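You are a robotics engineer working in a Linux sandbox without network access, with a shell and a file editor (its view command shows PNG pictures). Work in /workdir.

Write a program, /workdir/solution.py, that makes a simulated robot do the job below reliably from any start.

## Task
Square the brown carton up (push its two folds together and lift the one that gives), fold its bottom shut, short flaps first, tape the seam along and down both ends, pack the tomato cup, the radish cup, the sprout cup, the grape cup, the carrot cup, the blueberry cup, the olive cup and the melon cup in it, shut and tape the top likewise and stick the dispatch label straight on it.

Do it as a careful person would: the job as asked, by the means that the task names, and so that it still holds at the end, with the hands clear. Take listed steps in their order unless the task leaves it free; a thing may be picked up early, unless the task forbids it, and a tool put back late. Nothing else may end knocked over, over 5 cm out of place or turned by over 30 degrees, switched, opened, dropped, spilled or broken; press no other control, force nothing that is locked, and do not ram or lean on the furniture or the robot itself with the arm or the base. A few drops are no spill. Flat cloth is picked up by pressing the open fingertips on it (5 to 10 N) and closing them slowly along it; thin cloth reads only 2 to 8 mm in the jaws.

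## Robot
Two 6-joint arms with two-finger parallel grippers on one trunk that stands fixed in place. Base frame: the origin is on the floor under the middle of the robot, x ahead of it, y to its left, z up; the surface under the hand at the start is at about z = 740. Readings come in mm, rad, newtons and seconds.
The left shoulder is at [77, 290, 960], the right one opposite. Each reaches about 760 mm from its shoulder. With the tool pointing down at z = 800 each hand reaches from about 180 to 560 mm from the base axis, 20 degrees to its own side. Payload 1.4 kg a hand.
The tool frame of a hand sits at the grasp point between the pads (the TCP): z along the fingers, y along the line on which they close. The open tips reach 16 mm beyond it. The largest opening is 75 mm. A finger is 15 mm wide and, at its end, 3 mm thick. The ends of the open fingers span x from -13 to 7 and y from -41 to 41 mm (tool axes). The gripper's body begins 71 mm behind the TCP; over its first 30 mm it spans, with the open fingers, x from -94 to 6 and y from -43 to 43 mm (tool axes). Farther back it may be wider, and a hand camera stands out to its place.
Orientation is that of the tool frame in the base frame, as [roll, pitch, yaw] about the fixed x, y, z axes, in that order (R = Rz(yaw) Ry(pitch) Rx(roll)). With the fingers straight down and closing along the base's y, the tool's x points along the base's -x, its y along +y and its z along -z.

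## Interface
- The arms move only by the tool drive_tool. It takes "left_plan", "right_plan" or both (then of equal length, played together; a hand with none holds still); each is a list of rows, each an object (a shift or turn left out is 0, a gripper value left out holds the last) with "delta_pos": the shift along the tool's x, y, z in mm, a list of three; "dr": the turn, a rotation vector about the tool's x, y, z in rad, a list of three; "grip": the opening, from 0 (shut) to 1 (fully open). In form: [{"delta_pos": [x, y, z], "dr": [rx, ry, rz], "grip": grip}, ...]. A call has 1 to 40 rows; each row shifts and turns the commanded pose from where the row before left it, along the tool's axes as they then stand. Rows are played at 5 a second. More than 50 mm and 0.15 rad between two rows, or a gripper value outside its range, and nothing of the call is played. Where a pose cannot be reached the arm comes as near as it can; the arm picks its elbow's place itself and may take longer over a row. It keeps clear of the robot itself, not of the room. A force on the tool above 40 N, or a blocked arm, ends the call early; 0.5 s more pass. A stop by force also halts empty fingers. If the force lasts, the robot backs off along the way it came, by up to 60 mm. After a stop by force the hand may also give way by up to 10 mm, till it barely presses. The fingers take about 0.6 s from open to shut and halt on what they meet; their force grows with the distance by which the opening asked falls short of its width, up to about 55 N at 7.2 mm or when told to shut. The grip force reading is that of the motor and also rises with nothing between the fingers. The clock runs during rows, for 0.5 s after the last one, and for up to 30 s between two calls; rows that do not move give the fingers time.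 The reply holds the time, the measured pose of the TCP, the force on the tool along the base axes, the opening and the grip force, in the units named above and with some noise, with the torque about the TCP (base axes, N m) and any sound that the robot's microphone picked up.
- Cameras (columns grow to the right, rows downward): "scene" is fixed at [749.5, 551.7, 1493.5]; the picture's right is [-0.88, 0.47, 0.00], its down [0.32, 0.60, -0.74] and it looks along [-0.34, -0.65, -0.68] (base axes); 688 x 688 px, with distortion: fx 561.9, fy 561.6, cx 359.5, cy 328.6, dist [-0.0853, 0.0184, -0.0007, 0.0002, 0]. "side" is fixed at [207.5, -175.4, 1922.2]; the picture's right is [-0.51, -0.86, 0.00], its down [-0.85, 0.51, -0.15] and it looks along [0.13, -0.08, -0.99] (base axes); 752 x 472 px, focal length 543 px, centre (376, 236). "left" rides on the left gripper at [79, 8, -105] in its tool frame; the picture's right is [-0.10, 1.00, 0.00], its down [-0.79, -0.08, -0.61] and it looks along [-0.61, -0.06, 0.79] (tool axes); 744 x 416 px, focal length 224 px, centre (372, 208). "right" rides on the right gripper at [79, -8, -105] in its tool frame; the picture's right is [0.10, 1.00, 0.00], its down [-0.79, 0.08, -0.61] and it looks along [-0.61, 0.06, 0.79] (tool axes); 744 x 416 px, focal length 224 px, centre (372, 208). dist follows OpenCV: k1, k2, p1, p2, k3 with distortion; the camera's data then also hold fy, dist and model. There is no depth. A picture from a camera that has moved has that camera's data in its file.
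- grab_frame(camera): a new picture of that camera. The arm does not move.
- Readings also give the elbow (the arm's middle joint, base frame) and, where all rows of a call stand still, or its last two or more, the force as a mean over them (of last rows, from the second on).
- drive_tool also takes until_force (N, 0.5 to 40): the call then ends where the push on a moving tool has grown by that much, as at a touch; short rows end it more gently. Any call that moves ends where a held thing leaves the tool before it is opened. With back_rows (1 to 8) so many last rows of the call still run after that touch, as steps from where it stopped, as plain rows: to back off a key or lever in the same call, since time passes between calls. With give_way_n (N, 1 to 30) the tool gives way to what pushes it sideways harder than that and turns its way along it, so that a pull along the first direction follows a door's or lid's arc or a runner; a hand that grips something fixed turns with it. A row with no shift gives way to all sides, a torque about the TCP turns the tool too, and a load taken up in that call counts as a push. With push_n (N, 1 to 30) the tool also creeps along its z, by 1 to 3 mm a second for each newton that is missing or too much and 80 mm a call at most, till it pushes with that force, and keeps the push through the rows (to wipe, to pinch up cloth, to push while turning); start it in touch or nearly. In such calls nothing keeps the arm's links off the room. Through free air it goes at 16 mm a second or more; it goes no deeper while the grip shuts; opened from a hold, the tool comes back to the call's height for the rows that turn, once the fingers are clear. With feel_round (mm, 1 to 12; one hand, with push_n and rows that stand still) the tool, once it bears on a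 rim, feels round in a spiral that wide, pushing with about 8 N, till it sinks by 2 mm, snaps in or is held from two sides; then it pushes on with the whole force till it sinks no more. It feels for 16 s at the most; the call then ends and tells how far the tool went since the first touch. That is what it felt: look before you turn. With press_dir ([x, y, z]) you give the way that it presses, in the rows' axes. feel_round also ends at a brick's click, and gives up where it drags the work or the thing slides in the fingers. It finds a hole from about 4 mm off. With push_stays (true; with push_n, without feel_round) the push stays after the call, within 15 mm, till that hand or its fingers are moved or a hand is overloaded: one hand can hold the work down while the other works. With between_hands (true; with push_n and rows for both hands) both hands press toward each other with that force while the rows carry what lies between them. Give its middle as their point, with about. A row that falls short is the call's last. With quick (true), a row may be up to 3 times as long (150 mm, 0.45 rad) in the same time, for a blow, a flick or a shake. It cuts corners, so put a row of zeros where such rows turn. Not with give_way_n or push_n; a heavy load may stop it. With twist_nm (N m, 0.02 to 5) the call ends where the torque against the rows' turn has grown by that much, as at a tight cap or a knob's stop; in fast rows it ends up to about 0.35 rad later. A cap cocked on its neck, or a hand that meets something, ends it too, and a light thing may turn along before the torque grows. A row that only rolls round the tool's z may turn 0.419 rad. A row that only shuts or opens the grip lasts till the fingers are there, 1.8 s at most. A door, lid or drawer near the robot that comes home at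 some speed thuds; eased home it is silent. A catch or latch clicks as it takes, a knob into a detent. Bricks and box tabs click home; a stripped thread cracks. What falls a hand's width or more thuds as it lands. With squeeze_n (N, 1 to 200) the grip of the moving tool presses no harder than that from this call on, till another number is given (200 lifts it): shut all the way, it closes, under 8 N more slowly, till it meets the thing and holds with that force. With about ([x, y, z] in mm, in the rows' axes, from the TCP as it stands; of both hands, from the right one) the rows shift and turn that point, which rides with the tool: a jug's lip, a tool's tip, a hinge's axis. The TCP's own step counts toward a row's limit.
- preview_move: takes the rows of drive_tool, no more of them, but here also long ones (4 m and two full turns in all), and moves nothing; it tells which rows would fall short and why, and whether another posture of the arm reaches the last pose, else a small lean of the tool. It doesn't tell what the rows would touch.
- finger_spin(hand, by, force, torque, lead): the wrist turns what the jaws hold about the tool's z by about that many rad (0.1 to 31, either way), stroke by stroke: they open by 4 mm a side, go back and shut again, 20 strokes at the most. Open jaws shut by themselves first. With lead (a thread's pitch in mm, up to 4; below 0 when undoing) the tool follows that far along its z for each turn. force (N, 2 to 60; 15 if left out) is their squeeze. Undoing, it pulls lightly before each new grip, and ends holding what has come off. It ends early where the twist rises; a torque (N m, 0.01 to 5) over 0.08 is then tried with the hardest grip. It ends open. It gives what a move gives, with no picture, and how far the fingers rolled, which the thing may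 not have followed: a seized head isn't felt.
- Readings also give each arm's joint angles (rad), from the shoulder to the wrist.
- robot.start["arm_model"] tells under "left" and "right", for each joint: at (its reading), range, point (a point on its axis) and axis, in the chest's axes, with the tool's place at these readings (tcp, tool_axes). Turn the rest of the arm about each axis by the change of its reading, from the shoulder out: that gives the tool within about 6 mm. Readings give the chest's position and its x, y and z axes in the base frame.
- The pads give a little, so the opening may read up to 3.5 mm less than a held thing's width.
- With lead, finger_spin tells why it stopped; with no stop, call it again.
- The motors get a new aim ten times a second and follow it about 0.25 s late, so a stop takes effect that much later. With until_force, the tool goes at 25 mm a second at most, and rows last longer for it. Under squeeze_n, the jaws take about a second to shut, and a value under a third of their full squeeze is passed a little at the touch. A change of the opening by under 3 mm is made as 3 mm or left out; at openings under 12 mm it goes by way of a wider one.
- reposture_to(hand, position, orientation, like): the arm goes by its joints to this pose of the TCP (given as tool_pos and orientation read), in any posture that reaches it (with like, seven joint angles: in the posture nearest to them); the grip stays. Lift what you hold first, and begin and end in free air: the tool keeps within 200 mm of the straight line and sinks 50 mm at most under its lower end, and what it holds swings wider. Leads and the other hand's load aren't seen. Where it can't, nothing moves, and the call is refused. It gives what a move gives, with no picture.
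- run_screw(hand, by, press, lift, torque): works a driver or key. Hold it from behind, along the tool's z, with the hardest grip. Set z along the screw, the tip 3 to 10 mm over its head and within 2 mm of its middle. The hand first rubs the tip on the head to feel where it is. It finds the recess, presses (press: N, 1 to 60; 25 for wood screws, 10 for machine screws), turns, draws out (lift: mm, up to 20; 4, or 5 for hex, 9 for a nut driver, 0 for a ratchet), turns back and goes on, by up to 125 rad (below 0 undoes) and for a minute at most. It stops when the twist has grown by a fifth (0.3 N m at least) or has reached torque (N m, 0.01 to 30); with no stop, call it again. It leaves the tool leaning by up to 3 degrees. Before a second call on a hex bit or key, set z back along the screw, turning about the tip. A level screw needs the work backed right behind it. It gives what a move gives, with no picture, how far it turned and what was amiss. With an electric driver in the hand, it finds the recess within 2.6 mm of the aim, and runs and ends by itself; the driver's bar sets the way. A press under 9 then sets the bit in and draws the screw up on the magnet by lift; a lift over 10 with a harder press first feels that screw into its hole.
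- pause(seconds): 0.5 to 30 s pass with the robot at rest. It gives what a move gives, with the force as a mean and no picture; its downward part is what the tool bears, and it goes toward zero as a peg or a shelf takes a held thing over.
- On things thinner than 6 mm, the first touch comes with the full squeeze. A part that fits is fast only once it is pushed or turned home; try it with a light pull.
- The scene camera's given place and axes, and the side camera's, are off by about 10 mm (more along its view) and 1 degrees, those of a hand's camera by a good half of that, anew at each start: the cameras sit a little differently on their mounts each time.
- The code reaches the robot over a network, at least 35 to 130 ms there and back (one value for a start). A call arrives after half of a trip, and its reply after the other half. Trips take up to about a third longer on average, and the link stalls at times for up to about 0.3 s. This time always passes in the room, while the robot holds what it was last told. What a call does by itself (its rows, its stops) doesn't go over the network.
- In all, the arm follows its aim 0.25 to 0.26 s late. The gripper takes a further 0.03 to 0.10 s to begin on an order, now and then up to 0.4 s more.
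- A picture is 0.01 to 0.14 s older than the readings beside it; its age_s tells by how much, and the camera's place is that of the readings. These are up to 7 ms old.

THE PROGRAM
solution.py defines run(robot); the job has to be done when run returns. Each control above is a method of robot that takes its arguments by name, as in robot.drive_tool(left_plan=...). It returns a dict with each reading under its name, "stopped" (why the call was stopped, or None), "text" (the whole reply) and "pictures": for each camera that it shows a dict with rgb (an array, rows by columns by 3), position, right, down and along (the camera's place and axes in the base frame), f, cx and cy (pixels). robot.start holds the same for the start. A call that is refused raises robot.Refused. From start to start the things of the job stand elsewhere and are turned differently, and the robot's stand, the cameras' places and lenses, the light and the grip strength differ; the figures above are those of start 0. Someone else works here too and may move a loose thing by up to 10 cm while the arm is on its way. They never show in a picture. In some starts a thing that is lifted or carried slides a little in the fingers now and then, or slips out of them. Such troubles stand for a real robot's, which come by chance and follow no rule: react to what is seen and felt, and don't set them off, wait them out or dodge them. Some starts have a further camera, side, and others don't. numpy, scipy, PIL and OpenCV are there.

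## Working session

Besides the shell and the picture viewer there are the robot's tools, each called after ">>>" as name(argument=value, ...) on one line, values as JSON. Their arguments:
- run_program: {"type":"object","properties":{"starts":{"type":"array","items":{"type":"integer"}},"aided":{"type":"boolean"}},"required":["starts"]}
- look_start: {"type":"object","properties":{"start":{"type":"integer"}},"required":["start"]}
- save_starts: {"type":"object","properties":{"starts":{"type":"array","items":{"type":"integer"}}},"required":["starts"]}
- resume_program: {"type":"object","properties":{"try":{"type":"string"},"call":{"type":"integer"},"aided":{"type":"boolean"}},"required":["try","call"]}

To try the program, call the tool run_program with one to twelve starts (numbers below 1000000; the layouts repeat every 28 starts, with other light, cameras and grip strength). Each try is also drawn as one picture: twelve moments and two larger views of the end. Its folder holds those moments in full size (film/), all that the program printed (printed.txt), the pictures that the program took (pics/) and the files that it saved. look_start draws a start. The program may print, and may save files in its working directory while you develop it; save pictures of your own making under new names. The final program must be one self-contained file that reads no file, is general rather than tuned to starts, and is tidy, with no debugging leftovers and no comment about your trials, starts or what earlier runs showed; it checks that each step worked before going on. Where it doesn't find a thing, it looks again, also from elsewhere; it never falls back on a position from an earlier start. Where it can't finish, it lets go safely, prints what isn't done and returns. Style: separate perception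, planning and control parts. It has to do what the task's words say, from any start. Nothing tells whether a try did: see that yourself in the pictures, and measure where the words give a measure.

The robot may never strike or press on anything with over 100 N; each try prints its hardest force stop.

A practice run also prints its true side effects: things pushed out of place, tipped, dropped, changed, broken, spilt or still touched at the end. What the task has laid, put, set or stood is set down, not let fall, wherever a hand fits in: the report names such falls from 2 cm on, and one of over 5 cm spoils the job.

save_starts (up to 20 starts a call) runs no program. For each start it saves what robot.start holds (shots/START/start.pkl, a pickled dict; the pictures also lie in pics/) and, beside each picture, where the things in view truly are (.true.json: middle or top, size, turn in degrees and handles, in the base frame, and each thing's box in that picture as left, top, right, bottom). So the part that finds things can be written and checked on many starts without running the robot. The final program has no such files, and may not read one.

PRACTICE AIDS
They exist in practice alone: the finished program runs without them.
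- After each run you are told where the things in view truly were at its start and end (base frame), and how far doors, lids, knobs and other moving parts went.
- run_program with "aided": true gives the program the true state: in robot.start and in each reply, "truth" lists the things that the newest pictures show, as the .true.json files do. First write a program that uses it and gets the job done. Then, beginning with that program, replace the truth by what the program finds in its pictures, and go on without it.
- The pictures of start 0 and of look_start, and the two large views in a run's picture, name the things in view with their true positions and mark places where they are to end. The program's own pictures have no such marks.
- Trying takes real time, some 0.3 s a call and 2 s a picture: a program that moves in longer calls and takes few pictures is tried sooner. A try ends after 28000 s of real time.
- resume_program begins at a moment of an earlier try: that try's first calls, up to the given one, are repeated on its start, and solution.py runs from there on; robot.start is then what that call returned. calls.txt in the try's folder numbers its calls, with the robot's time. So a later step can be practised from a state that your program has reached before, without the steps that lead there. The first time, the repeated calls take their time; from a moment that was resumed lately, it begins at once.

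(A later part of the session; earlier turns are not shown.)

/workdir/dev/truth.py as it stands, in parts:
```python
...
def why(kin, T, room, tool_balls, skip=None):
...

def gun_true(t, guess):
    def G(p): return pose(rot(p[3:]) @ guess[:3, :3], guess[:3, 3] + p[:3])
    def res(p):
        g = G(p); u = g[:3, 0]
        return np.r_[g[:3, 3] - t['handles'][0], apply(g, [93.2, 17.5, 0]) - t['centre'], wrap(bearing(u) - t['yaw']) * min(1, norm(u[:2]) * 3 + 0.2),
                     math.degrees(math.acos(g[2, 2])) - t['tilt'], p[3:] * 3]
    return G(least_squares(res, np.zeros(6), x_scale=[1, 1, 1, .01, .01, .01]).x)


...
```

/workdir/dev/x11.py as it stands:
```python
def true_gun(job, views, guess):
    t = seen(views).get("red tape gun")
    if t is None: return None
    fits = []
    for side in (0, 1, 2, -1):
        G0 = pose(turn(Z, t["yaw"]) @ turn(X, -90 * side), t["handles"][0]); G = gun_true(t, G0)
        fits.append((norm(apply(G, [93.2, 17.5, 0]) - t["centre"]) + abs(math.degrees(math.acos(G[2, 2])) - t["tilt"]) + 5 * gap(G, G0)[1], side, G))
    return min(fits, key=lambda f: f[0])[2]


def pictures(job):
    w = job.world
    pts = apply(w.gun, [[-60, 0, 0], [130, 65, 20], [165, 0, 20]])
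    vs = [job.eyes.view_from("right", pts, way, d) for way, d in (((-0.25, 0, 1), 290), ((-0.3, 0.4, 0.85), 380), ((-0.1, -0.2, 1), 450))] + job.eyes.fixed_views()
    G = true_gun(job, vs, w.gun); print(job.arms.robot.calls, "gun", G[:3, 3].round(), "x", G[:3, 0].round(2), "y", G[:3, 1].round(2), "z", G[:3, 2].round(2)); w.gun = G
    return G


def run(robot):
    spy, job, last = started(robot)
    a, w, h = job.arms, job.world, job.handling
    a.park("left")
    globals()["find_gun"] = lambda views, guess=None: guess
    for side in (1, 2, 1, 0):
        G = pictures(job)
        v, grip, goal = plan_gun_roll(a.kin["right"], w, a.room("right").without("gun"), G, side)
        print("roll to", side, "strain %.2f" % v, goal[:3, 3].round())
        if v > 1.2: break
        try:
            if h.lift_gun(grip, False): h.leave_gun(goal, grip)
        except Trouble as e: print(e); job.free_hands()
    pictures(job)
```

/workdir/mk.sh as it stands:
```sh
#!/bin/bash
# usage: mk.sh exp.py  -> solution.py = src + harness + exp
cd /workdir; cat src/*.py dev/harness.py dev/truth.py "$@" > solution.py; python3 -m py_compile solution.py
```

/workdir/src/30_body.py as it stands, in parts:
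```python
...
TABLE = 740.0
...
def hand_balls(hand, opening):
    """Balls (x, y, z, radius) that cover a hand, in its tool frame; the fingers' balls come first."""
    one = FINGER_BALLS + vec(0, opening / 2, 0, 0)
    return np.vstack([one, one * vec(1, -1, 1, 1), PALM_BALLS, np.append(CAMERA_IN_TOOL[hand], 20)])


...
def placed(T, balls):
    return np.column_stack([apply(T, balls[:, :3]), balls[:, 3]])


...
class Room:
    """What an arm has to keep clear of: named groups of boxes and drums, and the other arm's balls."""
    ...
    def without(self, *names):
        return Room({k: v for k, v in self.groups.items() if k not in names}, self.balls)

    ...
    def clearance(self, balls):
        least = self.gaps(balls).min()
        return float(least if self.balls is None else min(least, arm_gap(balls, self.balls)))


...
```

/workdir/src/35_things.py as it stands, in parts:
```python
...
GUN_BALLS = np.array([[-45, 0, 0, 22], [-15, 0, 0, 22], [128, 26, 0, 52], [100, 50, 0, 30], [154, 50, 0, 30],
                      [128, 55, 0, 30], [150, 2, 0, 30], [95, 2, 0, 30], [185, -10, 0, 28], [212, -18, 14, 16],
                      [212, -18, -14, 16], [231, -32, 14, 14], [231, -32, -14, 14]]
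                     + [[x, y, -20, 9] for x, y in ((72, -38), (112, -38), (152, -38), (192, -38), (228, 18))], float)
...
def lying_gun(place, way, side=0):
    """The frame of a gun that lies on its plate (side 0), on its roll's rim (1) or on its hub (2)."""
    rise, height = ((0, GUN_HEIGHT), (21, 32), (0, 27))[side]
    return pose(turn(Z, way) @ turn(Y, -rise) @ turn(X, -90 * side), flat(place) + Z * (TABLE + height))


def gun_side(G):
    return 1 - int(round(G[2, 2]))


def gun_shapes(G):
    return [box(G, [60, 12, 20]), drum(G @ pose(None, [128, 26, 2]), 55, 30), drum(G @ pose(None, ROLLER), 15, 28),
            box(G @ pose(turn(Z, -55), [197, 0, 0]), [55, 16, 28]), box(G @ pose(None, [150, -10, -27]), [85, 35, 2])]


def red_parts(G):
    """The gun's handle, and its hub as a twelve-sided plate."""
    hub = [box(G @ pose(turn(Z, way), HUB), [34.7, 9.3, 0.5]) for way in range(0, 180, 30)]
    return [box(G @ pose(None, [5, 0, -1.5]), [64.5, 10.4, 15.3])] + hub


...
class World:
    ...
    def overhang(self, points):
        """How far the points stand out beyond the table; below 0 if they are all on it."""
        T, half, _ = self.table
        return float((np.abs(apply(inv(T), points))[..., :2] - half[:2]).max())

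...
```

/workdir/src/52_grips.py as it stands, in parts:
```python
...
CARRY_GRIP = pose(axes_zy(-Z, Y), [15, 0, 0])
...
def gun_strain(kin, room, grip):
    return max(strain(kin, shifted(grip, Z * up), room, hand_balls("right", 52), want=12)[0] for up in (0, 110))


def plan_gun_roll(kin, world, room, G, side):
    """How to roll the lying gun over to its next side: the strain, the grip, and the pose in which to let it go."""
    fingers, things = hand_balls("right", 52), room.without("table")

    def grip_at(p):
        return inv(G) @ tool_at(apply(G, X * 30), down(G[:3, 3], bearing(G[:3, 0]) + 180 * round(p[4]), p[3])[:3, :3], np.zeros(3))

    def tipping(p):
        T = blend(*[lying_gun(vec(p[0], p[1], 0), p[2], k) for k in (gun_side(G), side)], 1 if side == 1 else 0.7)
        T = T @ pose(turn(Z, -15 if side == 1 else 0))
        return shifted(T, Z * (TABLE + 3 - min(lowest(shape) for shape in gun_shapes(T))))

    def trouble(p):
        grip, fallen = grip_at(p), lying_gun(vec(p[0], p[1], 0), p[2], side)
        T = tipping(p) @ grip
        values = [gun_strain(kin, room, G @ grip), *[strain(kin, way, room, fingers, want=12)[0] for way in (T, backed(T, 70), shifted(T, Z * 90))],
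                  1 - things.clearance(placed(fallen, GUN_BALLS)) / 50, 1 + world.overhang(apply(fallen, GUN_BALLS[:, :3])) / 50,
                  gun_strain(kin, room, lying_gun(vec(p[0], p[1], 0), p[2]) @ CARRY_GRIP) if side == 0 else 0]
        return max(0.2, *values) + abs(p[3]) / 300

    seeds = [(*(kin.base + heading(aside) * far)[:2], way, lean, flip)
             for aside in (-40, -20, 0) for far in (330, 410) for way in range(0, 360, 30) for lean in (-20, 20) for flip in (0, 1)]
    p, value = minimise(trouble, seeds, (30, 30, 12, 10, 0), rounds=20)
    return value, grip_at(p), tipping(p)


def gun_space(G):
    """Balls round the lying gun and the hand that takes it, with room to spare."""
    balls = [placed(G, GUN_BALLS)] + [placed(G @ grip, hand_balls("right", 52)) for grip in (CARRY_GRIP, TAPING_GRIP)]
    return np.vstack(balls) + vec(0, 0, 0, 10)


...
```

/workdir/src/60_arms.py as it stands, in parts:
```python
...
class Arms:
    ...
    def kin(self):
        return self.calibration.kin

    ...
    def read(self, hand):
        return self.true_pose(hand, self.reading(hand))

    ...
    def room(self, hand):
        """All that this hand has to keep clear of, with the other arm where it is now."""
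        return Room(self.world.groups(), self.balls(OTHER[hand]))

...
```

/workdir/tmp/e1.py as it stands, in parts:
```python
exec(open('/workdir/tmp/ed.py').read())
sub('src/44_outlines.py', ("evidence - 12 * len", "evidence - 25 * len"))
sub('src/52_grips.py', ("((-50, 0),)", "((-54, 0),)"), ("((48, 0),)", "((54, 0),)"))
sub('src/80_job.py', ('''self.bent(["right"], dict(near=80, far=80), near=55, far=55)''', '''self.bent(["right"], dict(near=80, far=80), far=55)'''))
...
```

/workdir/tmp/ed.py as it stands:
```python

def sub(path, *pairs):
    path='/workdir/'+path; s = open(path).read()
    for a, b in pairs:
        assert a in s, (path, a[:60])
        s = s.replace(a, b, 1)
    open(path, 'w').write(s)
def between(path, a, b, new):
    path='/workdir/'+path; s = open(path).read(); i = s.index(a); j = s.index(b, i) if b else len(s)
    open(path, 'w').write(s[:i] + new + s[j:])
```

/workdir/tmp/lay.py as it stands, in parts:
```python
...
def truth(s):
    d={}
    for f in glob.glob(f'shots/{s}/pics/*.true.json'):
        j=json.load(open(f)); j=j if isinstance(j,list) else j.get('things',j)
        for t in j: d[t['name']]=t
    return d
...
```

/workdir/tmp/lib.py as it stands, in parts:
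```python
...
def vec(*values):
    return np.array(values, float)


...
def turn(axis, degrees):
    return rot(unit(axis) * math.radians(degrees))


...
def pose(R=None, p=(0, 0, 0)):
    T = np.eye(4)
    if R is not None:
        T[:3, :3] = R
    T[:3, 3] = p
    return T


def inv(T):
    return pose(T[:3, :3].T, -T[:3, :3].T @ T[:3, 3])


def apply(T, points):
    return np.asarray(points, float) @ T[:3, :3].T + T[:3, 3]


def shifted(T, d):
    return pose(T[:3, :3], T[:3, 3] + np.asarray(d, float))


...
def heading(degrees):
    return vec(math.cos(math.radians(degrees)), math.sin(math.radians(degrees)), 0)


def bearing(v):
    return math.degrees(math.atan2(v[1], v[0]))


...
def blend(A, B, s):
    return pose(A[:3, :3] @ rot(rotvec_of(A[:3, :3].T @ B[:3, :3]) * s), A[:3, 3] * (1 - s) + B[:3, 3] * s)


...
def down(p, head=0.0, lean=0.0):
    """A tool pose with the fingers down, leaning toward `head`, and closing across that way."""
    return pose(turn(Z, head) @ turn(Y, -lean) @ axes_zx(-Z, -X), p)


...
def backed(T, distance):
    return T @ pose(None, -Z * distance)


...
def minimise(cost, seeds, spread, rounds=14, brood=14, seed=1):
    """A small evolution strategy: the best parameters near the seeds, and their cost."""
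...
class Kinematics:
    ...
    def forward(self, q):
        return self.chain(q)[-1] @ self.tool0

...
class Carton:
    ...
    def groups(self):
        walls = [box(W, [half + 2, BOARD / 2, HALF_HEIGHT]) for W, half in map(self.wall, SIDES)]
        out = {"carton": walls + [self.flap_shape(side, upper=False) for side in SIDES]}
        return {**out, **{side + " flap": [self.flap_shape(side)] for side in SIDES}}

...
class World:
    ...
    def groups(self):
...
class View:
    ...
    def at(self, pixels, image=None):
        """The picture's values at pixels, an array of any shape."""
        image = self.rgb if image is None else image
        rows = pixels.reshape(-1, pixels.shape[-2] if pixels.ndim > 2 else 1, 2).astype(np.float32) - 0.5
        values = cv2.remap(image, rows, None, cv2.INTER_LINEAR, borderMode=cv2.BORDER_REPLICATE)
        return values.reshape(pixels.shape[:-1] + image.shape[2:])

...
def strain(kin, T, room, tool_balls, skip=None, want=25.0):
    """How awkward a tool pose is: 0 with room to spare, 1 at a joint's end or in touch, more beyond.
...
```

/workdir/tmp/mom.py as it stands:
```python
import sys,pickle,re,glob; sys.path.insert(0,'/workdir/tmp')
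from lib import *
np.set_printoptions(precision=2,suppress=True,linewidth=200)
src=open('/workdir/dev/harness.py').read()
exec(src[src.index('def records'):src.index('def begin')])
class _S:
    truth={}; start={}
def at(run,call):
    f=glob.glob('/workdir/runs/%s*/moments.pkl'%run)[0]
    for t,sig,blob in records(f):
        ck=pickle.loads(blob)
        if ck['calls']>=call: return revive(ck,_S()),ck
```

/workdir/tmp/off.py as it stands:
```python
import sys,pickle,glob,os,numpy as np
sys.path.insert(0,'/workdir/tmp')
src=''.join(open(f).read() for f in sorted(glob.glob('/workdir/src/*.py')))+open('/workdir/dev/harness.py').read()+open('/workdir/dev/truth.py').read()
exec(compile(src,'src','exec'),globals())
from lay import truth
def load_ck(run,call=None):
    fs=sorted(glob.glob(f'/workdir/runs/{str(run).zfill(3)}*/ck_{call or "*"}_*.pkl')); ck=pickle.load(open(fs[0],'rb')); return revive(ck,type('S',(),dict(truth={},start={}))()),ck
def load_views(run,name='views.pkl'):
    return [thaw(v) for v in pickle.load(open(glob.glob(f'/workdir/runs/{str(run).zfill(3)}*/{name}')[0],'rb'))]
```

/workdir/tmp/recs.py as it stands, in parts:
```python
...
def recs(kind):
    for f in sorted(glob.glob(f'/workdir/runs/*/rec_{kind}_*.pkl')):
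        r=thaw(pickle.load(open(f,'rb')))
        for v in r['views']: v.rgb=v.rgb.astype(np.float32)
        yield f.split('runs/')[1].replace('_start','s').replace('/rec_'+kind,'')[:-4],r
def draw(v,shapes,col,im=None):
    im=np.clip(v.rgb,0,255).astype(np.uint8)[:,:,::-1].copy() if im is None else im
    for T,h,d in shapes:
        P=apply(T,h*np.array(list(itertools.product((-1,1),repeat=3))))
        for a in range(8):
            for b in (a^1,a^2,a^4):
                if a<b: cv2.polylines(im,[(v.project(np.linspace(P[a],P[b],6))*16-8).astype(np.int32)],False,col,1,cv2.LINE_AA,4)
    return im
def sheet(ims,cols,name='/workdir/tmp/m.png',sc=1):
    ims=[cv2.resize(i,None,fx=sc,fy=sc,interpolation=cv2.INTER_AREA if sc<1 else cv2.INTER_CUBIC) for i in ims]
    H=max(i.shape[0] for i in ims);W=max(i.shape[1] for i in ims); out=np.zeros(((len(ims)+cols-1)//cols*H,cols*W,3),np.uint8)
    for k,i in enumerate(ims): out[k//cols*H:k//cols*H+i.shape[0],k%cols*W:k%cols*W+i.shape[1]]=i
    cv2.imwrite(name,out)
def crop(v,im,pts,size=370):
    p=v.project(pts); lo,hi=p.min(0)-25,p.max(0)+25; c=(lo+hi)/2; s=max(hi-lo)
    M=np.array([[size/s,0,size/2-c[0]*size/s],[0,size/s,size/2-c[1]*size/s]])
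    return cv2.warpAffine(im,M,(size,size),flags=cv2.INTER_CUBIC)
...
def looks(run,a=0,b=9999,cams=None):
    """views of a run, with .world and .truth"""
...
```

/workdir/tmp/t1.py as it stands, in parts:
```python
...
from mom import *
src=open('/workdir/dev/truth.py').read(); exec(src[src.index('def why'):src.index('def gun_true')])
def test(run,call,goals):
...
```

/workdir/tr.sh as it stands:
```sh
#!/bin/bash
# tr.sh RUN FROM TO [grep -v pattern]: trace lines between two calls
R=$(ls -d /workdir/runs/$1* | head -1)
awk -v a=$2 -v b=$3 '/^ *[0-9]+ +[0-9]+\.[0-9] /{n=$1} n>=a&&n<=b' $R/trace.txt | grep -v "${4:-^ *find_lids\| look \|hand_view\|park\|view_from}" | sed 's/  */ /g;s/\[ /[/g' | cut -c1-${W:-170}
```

>>> resume_program(try="118_start302", call=77, aided=true)

```text
start 302: the program ran to its end; ended at 248 s after 38 calls; force stops 0; side effects: none; picture: runs/123_start302/film.png
truly, at the start (base frame, mm): brown carton middle [393.0, 63.0, 742.0], turned -86.0 degrees; tomato cup middle [442.0, 456.0, 770.0], turned 161.0 degrees; brown carton inside top [351.0, 60.0, 828.0], turned -86.0 degrees; radish cup middle [458.0, -539.0, 770.0], turned -125.0 degrees; sprout cup middle [308.0, 353.0, 770.0], turned -139.0 degrees; grape cup middle [743.0, 318.0, 770.0], turned -127.0 degrees; carrot cup middle [571.0, 315.0, 770.0], turned -84.0 degrees; blueberry cup middle [494.0, 286.0, 770.0], turned -88.0 degrees; olive cup middle [412.0, 361.0, 770.0], turned -63.0 degrees; melon cup middle [525.0, 440.0, 770.0], turned -104.0 degrees; dispatch label middle [584.0, -497.0, 815.0], turned -110.0 degrees; brown carton back bottom flap middle [314.0, -113.0, 752.0], turned to 0.0 degrees (shut 90.0, open 0.0); brown carton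 front bottom flap middle [302.0, 57.0, 742.0], turned to 0.0 degrees (shut 90.0, open 0.0); brown carton left bottom flap middle [303.0, 97.0, 749.0], turned to 0.0 degrees (shut 90.0, open 0.0); brown carton right bottom flap middle [321.0, -153.0, 745.0], turned to -0.0 degrees (shut 90.0, open 0.0); brown carton back wall middle [406.0, -106.0, 752.0], turned to 178.0 degrees (shut 90.0, open 0.0)
truly, at the end (base frame, mm): brown carton middle [393.0, 63.0, 742.0], turned -86.0 degrees; tomato cup middle [442.0, 456.0, 770.0], turned 161.0 degrees; brown carton inside top [351.0, 60.0, 828.0], turned -86.0 degrees; radish cup middle [459.0, -541.0, 770.0], turned -126.0 degrees; sprout cup middle [308.0, 353.0, 770.0], turned -139.0 degrees; grape cup middle [743.0, 318.0, 770.0], turned -127.0 degrees; carrot cup middle [571.0, 315.0, 770.0], turned -84.0 degrees; blueberry cup middle [494.0, 286.0, 770.0], turned -88.0 degrees; olive cup middle [412.0, 361.0, 770.0], turned -63.0 degrees; melon cup middle [525.0, 440.0, 770.0], turned -104.0 degrees; dispatch label middle [584.0, -497.0, 815.0], turned -110.0 degrees; red tape gun middle [499.0, -403.0, 789.0], turned 56.0 degrees; label feeder middle [608.0, -506.0, 777.0], turned -110.0 degrees
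truly, parts that move: brown carton back bottom flap turns from 90 (shut) to 0 (open) degrees: 0 at the start, 0 to 0 on the way, 0 at the end; brown carton front bottom flap turns from 90 (shut) to 0 (open) degrees: 0 at the start, 0 to 0 on the way, 0 at the end; brown carton left bottom flap turns from 90 (shut) to 0 (open) degrees: 0 at the start, 0 to 0 on the way, 0 at the end; brown carton right bottom flap turns from 90 (shut) to 0 (open) degrees: -0 at the start, -0 to -0 on the way, -0 at the end; brown carton back wall turns from 90 (shut) to 0 (open) degrees: 178 at the start, 178 to 178 on the way, 178 at the end; brown carton right top flap turns from 90 (shut) to 0 (open) degrees: -0 at the start, -0 to -0 on the way, -0 at the end; brown carton right wall turns from 90 (shut) to 0 (open) degrees: 2 at the start, 2 to 2 on the way, 2 at the end; brown carton back top flap turns from 90 (shut) to 0 (open) degrees: 0 at the start, 0 to 0 on the way, 0 at the end
resumed at 77 off 1.1
85 gun [ 335. -510.  769.] x [0.8 0.6 0. ] y [-0.6  0.8 -0. ] z [-0.  0.  1.]
roll to 1 strain 0.27 [ 405. -461.  788.]
107 gun [ 447. -481.  772.] x [ 0.6  0.8 -0. ] y [0. 0. 1.] z [ 0.8 -0.6  0. ]
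roll to 2 strain 7.65 [ 323. -293.  795.]
115 gun [ 447. -481.  772.] x [ 0.6  0.8 -0. ] y [0. 0. 1.] z [ 0.8 -0.6  0. ]
```

```bash
cd /workdir; python3 - <<'E'
exec(open('/workdir/tmp/ed.py').read())
between('dev/x11.py','    fits = []','def pictures','''    print({k: t[k] for k in ("centre", "yaw", "tilt", "handles")})
    return lying_gun(vec(*t["handles"][0]), t["yaw"], round(t["tilt"] / 90))


''')
sub('dev/x11.py',("for side in (1, 2, 1, 0):","for side in (2, 1, 0):"))
E
./mk.sh dev/x11.py
```

```text
(no output)
```

>>> resume_program(try="123_start302", call=107, aided=true)

```text
start 302: the program ran to its end; ended at 346 s after 68 calls; force stops 0; side effects: none; picture: runs/124_start302/film.png
truly, at the start (base frame, mm): brown carton middle [393.0, 63.0, 742.0], turned -86.0 degrees; tomato cup middle [442.0, 456.0, 770.0], turned 161.0 degrees; brown carton inside top [351.0, 60.0, 828.0], turned -86.0 degrees; radish cup middle [458.0, -539.0, 770.0], turned -125.0 degrees; sprout cup middle [308.0, 353.0, 770.0], turned -139.0 degrees; grape cup middle [743.0, 318.0, 770.0], turned -127.0 degrees; carrot cup middle [571.0, 315.0, 770.0], turned -84.0 degrees; blueberry cup middle [494.0, 286.0, 770.0], turned -88.0 degrees; olive cup middle [412.0, 361.0, 770.0], turned -63.0 degrees; melon cup middle [525.0, 440.0, 770.0], turned -104.0 degrees; dispatch label middle [584.0, -497.0, 815.0], turned -110.0 degrees; brown carton back bottom flap middle [314.0, -113.0, 752.0], turned to 0.0 degrees (shut 90.0, open 0.0); brown carton front bottom flap middle [302.0, 57.0, 742.0], turned to 0.0 degrees (shut 90.0, open 0.0); brown carton left bottom flap middle [303.0, 97.0, 749.0], turned to 0.0 degrees (shut 90.0, open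 0.0); brown carton right bottom flap middle [321.0, -153.0, 745.0], turned to -0.0 degrees (shut 90.0, open 0.0); brown carton back wall middle [406.0, -106.0, 752.0], turned to 178.0 degrees (shut 90.0, open 0.0)
truly, at the end (base frame, mm): brown carton middle [393.0, 63.0, 742.0], turned -86.0 degrees; tomato cup middle [442.0, 456.0, 770.0], turned 161.0 degrees; brown carton inside top [351.0, 60.0, 828.0], turned -86.0 degrees; radish cup middle [474.0, -552.0, 770.0], turned -127.0 degrees; sprout cup middle [308.0, 353.0, 770.0], turned -139.0 degrees; grape cup middle [743.0, 318.0, 770.0], turned -127.0 degrees; carrot cup middle [571.0, 315.0, 770.0], turned -84.0 degrees; blueberry cup middle [494.0, 286.0, 770.0], turned -88.0 degrees; olive cup middle [412.0, 361.0, 770.0], turned -63.0 degrees; melon cup middle [525.0, 440.0, 770.0], turned -104.0 degrees; dispatch label middle [584.0, -497.0, 815.0], turned -110.0 degrees; red tape gun middle [459.0, -353.0, 769.0], turned 27.0 degrees; brown carton back wall middle [406.0, -106.0, 752.0], turned to 178.0 degrees (shut 90.0, open 0.0); brown carton back top flap middle [497.0, -100.0, 752.0], turned to 0.0 degrees (shut 90.0, open 0.0); brown carton right bottom flap middle [321.0, -153.0, 745.0], turned to -0.0 degrees (shut 90.0, open 0.0); brown carton back bottom flap middle [314.0, -113.0, 752.0], turned to 0.0 degrees (shut 90.0, open 0.0)
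truly, parts that move: brown carton back bottom flap turns from 90 (shut) to 0 (open) degrees: 0 at the start, 0 to 0 on the way, 0 at the end; brown carton front bottom flap turns from 90 (shut) to 0 (open) degrees: 0 at the start, 0 to 0 on the way, 0 at the end; brown carton left bottom flap turns from 90 (shut) to 0 (open) degrees: 0 at the start, 0 to 0 on the way, 0 at the end; brown carton right bottom flap turns from 90 (shut) to 0 (open) degrees: -0 at the start, -0 to -0 on the way, -0 at the end; brown carton back wall turns from 90 (shut) to 0 (open) degrees: 178 at the start, 178 to 178 on the way, 178 at the end; brown carton right top flap turns from 90 (shut) to 0 (open) degrees: -0 at the start, -0 to -0 on the way, -0 at the end; brown carton back top flap turns from 90 (shut) to 0 (open) degrees: 0 at the start, 0 to 0 on the way, 0 at the end; brown carton right wall turns from 90 (shut) to 0 (open) degrees: 2 at the start, 2 to 2 on the way, 2 at the end
resumed at 107 off 1.4
{'centre': [499.0, -403.0, 789.0], 'yaw': 56.0, 'tilt': 90, 'handles': [[447.0, -481.0, 772.0]]}
115 gun [ 447. -481.  772.] x [0.5 0.8 0.4] y [ 0.2  0.3 -0.9] z [-0.8  0.6  0. ]
roll to 2 strain 0.20 [ 332. -432.  795.]
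{'centre': [499.0, -404.0, 789.0], 'yaw': 61.0, 'tilt': 90, 'handles': [[453.0, -486.0, 772.0]]}
133 gun [ 453. -486.  772.] x [0.5 0.8 0.4] y [ 0.2  0.3 -0.9] z [-0.9  0.5  0. ]
roll to 1 strain 0.21 [ 401. -406.  788.]
{'centre': [473.0, -340.0, 769.0], 'yaw': 21.0, 'tilt': 0, 'handles': [[393.0, -391.0, 769.0]]}
154 gun [ 393. -391.  769.] x [0.9 0.4 0. ] y [-0.4  0.9  0. ] z [0. 0. 1.]
roll to 0 strain 0.20 [ 388. -406.  772.]
{'centre': [459.0, -353.0, 769.0], 'yaw': 27.0, 'tilt': 0, 'handles': [[384.0, -411.0, 769.0]]}
175 gun [ 384. -411.  769.] x [0.9 0.5 0. ] y [-0.5  0.9  0. ] z [0. 0. 1.]
```

```bash
cd /workdir; W=150 ./tr.sh 124 115 150; cat > tmp/t2.py <<'E'
import sys; sys.path.insert(0,'/workdir/tmp')
exec(open('/workdir/tmp/recs.py').read())
vs=[v for v in looks('124',100,117) if v.camera!='side']
G=lying_gun(vec(447,-481,0),56,1)
pts=apply(G,GUN_BALLS[:,:3])
sheet([crop(v,draw(v,gun_shapes(G)[:1]+gun_shapes(G)[4:]+red_parts(G)[1:2],(0,255,0)),np.vstack([pts,pts+Z*40,pts-Z*40]),310) for v in vs[:4]],4)
E
python3 tmp/t2.py
```

```text
116 254.9 lift_gun:2599 R[462 -456 895] e[-1 2 2] a1 F[5 -2 1] o51.8 
117 256.1 lift_gun:2600 R[462 -458 831] e[-1 0 3] a0 F[-1 0 2] o51.8 
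118 257.0 lift_gun:2601 R[462 -458 827] e[-1 0 2] a0 F[-2 0 3] o51.8 
120 258.3 lift_gun:2604 R[475 -470 794] e[12 -12 14] a4 F[-4 0 19] o52.5 
121 260.1 lift_gun:2605 R[473 -468 792] e[10 -10 12] a4 F[-2 0 14] o38.7 
122 260.9 let_go:2152 R[473 -468 792] e[10 -10 12] a4 F[-2 1 12] o38.7 
123 262.1 let_go:2153 R[471 -467 789] e[8 -9 9] a3 F[-2 -1 12] o51.8 
124 264.1 lift_gun:2611 R[462 -459 872] e[0 -1 -1] a0 F[-3 0 -2] o51.8 
134 287.1 lift_gun:2599 R[466 -461 897] e[0 0 4] a0 F[1 -1 2] o51.8 
135 288.4 lift_gun:2600 R[465 -460 831] e[-1 2 3] a0 F[1 -1 2] o51.8 
136 289.2 lift_gun:2601 R[465 -461 828] e[-2 2 3] a0 F[-1 1 0] o51.8 
138 290.7 lift_gun:2604 R[469 -466 781] e[2 -3 2] a1 F[-8 2 1] o51.8 
139 292.1 lift_gun:2605 R[468 -464 781] e[1 -1 1] a0 F[-7 2 2] o21.8 
140 294.2 lift_gun:2611 R[467 -462 874] e[1 -1 2] a0 F[-1 -1 -6] o21.8 
141 295.9 leave_gun:2630 R[417 -393 896] e[-4 -2 1] a1 F[8 -4 -4] o21.8 
142 297.8 leave_gun:2631 R[418 -393 808] e[-2 -2 3] a1 F[0 -1 -2] o21.8 
143 298.6 let_go:2152 R[414 -392 806] e[-7 -1 0] a2 F[-2 0 -3] o21.8 
144 299.8 let_go:2153 R[417 -390 807] e[-4 0 1] a1 F[-2 -1 0] o51.8 
145 301.0 leave_gun:2634 R[402 -403 873] e[-2 0 1] a1 F[0 0 -3] o51.8 
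146 302.1 leave_gun:2635 R[403 -405 912] e[-1 -1 0] a1 F[1 1 -3] o51.8 
```

View /workdir/tmp/m.png

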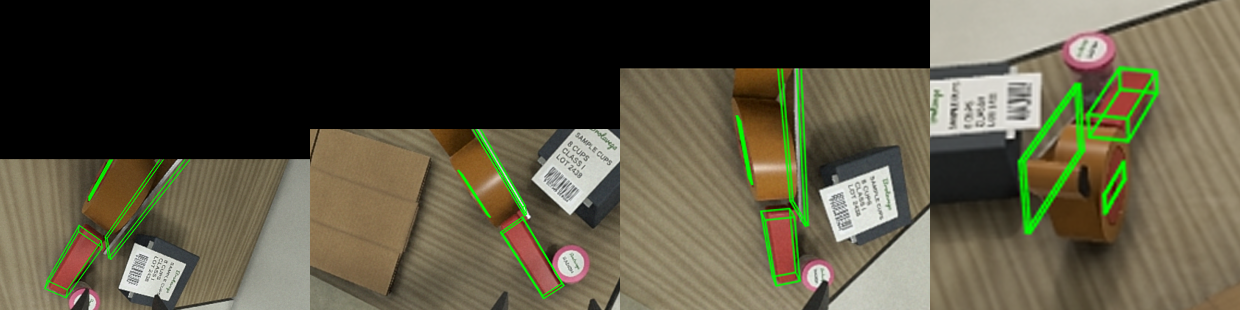

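```bash
cd /workdir; python3 - <<'E'
exec(open('/workdir/tmp/ed.py').read())
between('src/52_grips.py','def plan_gun_roll','def gun_space','''def plan_gun_roll(kin, world, room, G, side):
    """How to roll the lying gun over to its next side: the strain, the grip, and the pose in which to let it go.
    Onto its plate it tips by itself; on its rim it rocks forward."""
    fingers, things, head = hand_balls("right", 52), room.without("table"), Room({"head": gun_shapes(G)[1:]})

    def grip_at(p):
        return inv(G) @ down(apply(G, X * 20), bearing(G[:3, 0]) + 180 * p[4], p[3])

    def tipping(p):
        T = blend(*[lying_gun(vec(*p[:2], 0), p[2], k) for k in (gun_side(G), side)], 1 if side == 1 else 0.7)
        T = T @ pose(turn(Z, -15 if side == 1 else 0))
        return shifted(T, Z * (TABLE + 3 - min(map(lowest, gun_shapes(T)))))

    def trouble(p):
        grip, T = grip_at(p), tipping(p)
        fallen = lying_gun(vec(*p[:2], 0) + heading(p[2]) * 40 * (side == 1), p[2], side)
        values = [strain(kin, way @ grip, room, fingers, want=14)[0] for way in (T, shifted(T, Z * 90), G, shifted(G, Z * 110))]
        values += [strain(kin, backed(T @ grip, 70), room, fingers, want=14)[0], 1 + world.overhang(placed(fallen, GUN_BALLS)[:, :3]) / 50,
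                   1 - min(things.clearance(placed(way, GUN_BALLS)) for way in (T, fallen)) / 70,
                   1 - min(head.clearance(placed(shifted(G @ grip, Z * up), fingers)) for up in (0, 40, 80)) / 16,
                   gun_strain(kin, room, lying_gun(fallen[:3, 3], p[2]) @ CARRY_GRIP)]
        return max(0.2, *values) + 0.3 * np.mean(np.maximum(values, 0)) + abs(p[3]) / 300

    seeds = [(*(kin.base + heading(aside) * far)[:2], way, lean, flip)
             for aside in (-40, -20, 0) for far in (330, 410) for way in range(0, 360, 30) for lean in (-20, 20) for flip in (0, 1)]
    p, value = minimise(trouble, seeds, (30, 30, 12, 10, 0), rounds=20)
    return value, grip_at(p), tipping(p)


''')
sub('dev/x11.py',("for side in (2, 1, 0):","for side in (1, 2, 1, 0):"),('print("roll to", side,','print("roll to", side, "lean", grip[:3, 2].round(2),'),("        if v > 1.2: break\n","        if v > 1.3: break\n"))
E
./mk.sh dev/x11.py
```

```text
(no output)
```

>>> resume_program(try="118_start302", call=77, aided=true)

```text
start 302: the program ran to its end; ended at 214 s after 16 calls; force stops 0; side effects: none; picture: runs/125_start302/film.png
truly, at the start (base frame, mm): brown carton middle [393.0, 63.0, 742.0], turned -86.0 degrees; tomato cup middle [442.0, 456.0, 770.0], turned 161.0 degrees; brown carton inside top [351.0, 60.0, 828.0], turned -86.0 degrees; radish cup middle [458.0, -539.0, 770.0], turned -125.0 degrees; sprout cup middle [308.0, 353.0, 770.0], turned -139.0 degrees; grape cup middle [743.0, 318.0, 770.0], turned -127.0 degrees; carrot cup middle [571.0, 315.0, 770.0], turned -84.0 degrees; blueberry cup middle [494.0, 286.0, 770.0], turned -88.0 degrees; olive cup middle [412.0, 361.0, 770.0], turned -63.0 degrees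; melon cup middle [525.0, 440.0, 770.0], turned -104.0 degrees; dispatch label middle [584.0, -497.0, 815.0], turned -110.0 degrees; brown carton back bottom flap middle [314.0, -113.0, 752.0], turned to 0.0 degrees (shut 90.0, open 0.0); brown carton front bottom flap middle [302.0, 57.0, 742.0], turned to 0.0 degrees (shut 90.0, open 0.0); brown carton left bottom flap middle [303.0, 97.0, 749.0], turned to 0.0 degrees (shut 90.0, open 0.0); brown carton right bottom flap middle [321.0, -153.0, 745.0], turned to -0.0 degrees (shut 90.0, open 0.0); brown carton back wall middle [406.0, -106.0, 752.0], turned to 178.0 degrees (shut 90.0, open 0.0)
truly, at the end (base frame, mm): brown carton middle [393.0, 63.0, 742.0], turned -86.0 degrees; tomato cup middle [442.0, 456.0, 770.0], turned 161.0 degrees; brown carton inside top [351.0, 60.0, 828.0], turned -86.0 degrees; radish cup middle [458.0, -539.0, 770.0], turned -125.0 degrees; sprout cup middle [308.0, 353.0, 770.0], turned -139.0 degrees; grape cup middle [743.0, 318.0, 770.0], turned -127.0 degrees; carrot cup middle [571.0, 315.0, 770.0], turned -84.0 degrees; blueberry cup middle [494.0, 286.0, 770.0], turned -88.0 degrees; olive cup middle [412.0, 361.0, 770.0], turned -63.0 degrees; melon cup middle [525.0, 440.0, 770.0], turned -104.0 degrees; dispatch label middle [584.0, -497.0, 815.0], turned -110.0 degrees; red tape gun middle [397.0, -438.0, 769.0], turned 39.0 degrees; label feeder middle [608.0, -506.0, 777.0], turned -110.0 degrees
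truly, parts that move: brown carton back bottom flap turns from 90 (shut) to 0 (open) degrees: 0 at the start, 0 to 0 on the way, 0 at the end; brown carton front bottom flap turns from 90 (shut) to 0 (open) degrees: 0 at the start, 0 to 0 on the way, 0 at the end; brown carton left bottom flap turns from 90 (shut) to 0 (open) degrees: 0 at the start, 0 to 0 on the way, 0 at the end; brown carton right bottom flap turns from 90 (shut) to 0 (open) degrees: -0 at the start, -0 to -0 on the way, -0 at the end; brown carton back wall turns from 90 (shut) to 0 (open) degrees: 178 at the start, 178 to 178 on the way, 178 at the end; brown carton right top flap turns from 90 (shut) to 0 (open) degrees: -0 at the start, -0 to -0 on the way, -0 at the end
resumed at 77 off 1.1
{'centre': [397.0, -438.0, 769.0], 'yaw': 39.0, 'tilt': 0, 'handles': [[335.0, -510.0, 769.0]]}
85 gun [ 335. -510.  769.] x [0.8 0.6 0. ] y [-0.6  0.8  0. ] z [0. 0. 1.]
roll to 1 lean [ 0. -0. -1.] strain 1.41 [ 458. -420.  788.]
{'centre': [397.0, -438.0, 769.0], 'yaw': 39.0, 'tilt': 0, 'handles': [[335.0, -510.0, 769.0]]}
93 gun [ 335. -510.  769.] x [0.8 0.6 0. ] y [-0.6  0.8  0. ] z [0. 0. 1.]
```

```bash
cd /workdir; cat src/*.py > tmp/lib.py; cat > tmp/t3.py <<'E'
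import sys,time; sys.path.insert(0,'/workdir/tmp')
from mom import *
src=open('/workdir/dev/truth.py').read(); exec(src[src.index('def why'):src.index('def gun_true')])
job,ck=at('118_start302',77); w=job.world; kin=job.arms.kin['right']; room=Room(w.groups()).without('gun'); f=hand_balls('right',52)
for s,to,G in [(0,1,w.gun)]+[(s,to,lying_gun(vec(x,y,0),a,s)) for s,to in ((1,2),(2,1),(1,0)) for x,y,a in ((360,-430,40),(420,-300,110))]:
    t=time.time(); v,grip,T=plan_gun_roll(kin,w,room,G,to)
    head=Room({'h':gun_shapes(G)[1:]})
    print(s,to,'%.2f'%v,'%.1fs'%(time.time()-t),grip[:3,2].round(2),grip[:3,0].round(2),T[:3,3].round(),round(bearing(T[:3,0])),'head',[round(head.clearance(placed(shifted(G@grip,Z*u),f))) for u in (0,40,80)],'things',round(room.without('table').clearance(placed(T,GUN_BALLS))))
    print('    ',why(kin,G@grip,room,f),'|',why(kin,T@grip,room,f),'|',why(kin,backed(T@grip,70),room,f))
E
python3 tmp/t3.py
```

```text
0 1 1.41 1.2s [ 0.01  0.   -1.  ] [-1.   -0.   -0.01] [ 458. -420.  788.] 20 head [-3, 28, 57] things 7
     j5 0.85 table/b0 13 | j3 -0.01 table/b33 -1 | j3 -0.02 table/b33 -1
1 2 0.48 1.2s [ 0.05  1.   -0.  ] [ 1.   -0.05 -0.  ] [ 353. -524.  795.] 78 head [40, 25, 21] things 55
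     j5 0.32 table/b11 22 | j2 0.46 robot/b36 16 | j2 0.32 robot/b33 21
1 2 0.48 1.2s [0.08 1.   0.  ] [ 1.   -0.08  0.  ] [ 350. -524.  795.] 77 head [40, 26, 21] things 55
     j3 0.57 table/b11 23 | j2 0.47 robot/b36 19 | j2 0.35 robot/b33 16
2 1 1.71 1.2s [-0.1  0.   1. ] [-1.  -0.  -0.1] [ 398. -280.  788.] -48 head [-8, 21, 53] things -3
     j3 0.83 table/b0 10 | j3 -0.09 table/b33 -7 | j4 0.06 table/b33 -3
2 1 1.71 1.2s [-0.1  0.   1. ] [-1.   0.  -0.1] [ 398. -280.  788.] -48 head [-8, 21, 53] things -3
     j5 0.30 table/b0 10 | j3 -0.09 table/b33 -7 | j4 0.06 table/b33 -3
1 0 0.60 1.2s [-0.03  1.   -0.  ] [ 1.    0.03 -0.  ] [ 417. -327.  791.] -125 head [36, 25, 22] things 46
     j5 0.29 table/b11 22 | j2 0.45 carton/b10 9 | j2 0.34 far flap/b10 40
1 0 0.58 1.2s [-0.14  0.99  0.  ] [0.99 0.14 0.  ] [ 415. -328.  791.] -124 head [31, 23, 23] things 47
     j3 0.72 table/b11 22 | j2 0.37 carton/b10 14 | j2 0.20 robot/b29 37
```

```bash
cd /workdir; python3 - <<'E'
exec(open('/workdir/tmp/ed.py').read())
sub('src/52_grips.py',("down(apply(G, X * 20), bearing","down(apply(G, X * 10), bearing"),("turn(Z, -15 if side == 1 else 0)","turn(Z, -24 if side == 1 else 0)"),("for up in (0, 40, 80)) / 16,","for up in (0, 40, 80)) / 14,"),("for lean in (-20, 20) for flip","for lean in (-25, 0, 25) for flip"))
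E
cat src/*.py > tmp/lib.py; python3 tmp/t3.py
```

```text
0 1 1.08 1.6s [-0.13 -0.   -0.99] [-0.99  0.    0.13] [ 378. -431.  794.] 29 head [1, 29, 61] things 55
     j3 0.83 table/b0 12 | j3 0.05 table/b33 1 | j4 0.06 table/b33 7
1 2 0.34 1.6s [ 0.32  0.95 -0.  ] [-0.95  0.32 -0.  ] [ 342. -328.  795.] 2 head [12, 17, 23] things 61
     j2 0.78 table/b0 24 | j4 0.36 table/b1 22 | j4 0.41 robot/b33 19
1 2 0.71 1.6s [0.01 1.   0.  ] [ 1.   -0.01  0.  ] [ 469. -414.  795.] 53 head [48, 35, 30] things 41
     j3 0.61 table/b11 19 | j5 0.26 table/b12 20 | j5 0.20 robot/b36 29
2 1 1.88 1.7s [-0.56  0.    0.83] [0.83 0.   0.56] [ 385. -281.  794.] -36 head [-6, 34, 71] things 7
     j5 -0.18 table/b11 14 | j5 0.29 table/b10 -7 | j3 0.32 table/b10 20
2 1 1.75 1.7s [-0.56  0.    0.83] [ 0.83 -0.    0.56] [ 349. -296.  794.] -37 head [-7, 33, 71] things 20
     j5 0.74 table/b11 14 | j5 0.44 table/b10 -7 | j3 0.29 table/b10 21
1 0 0.58 1.7s [-0.16  0.99 -0.  ] [0.99 0.16 0.  ] [ 421. -328.  791.] -126 head [36, 33, 32] things 48
     j5 0.27 table/b11 19 | j2 0.42 carton/b10 14 | j2 0.26 robot/b36 42
1 0 0.56 1.7s [-0.2   0.98 -0.  ] [0.98 0.2  0.  ] [ 421. -326.  791.] -126 head [33, 32, 32] things 46
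     j3 0.75 table/b11 19 | j3 0.38 carton/b10 15 | j2 0.22 robot/b36 38
```

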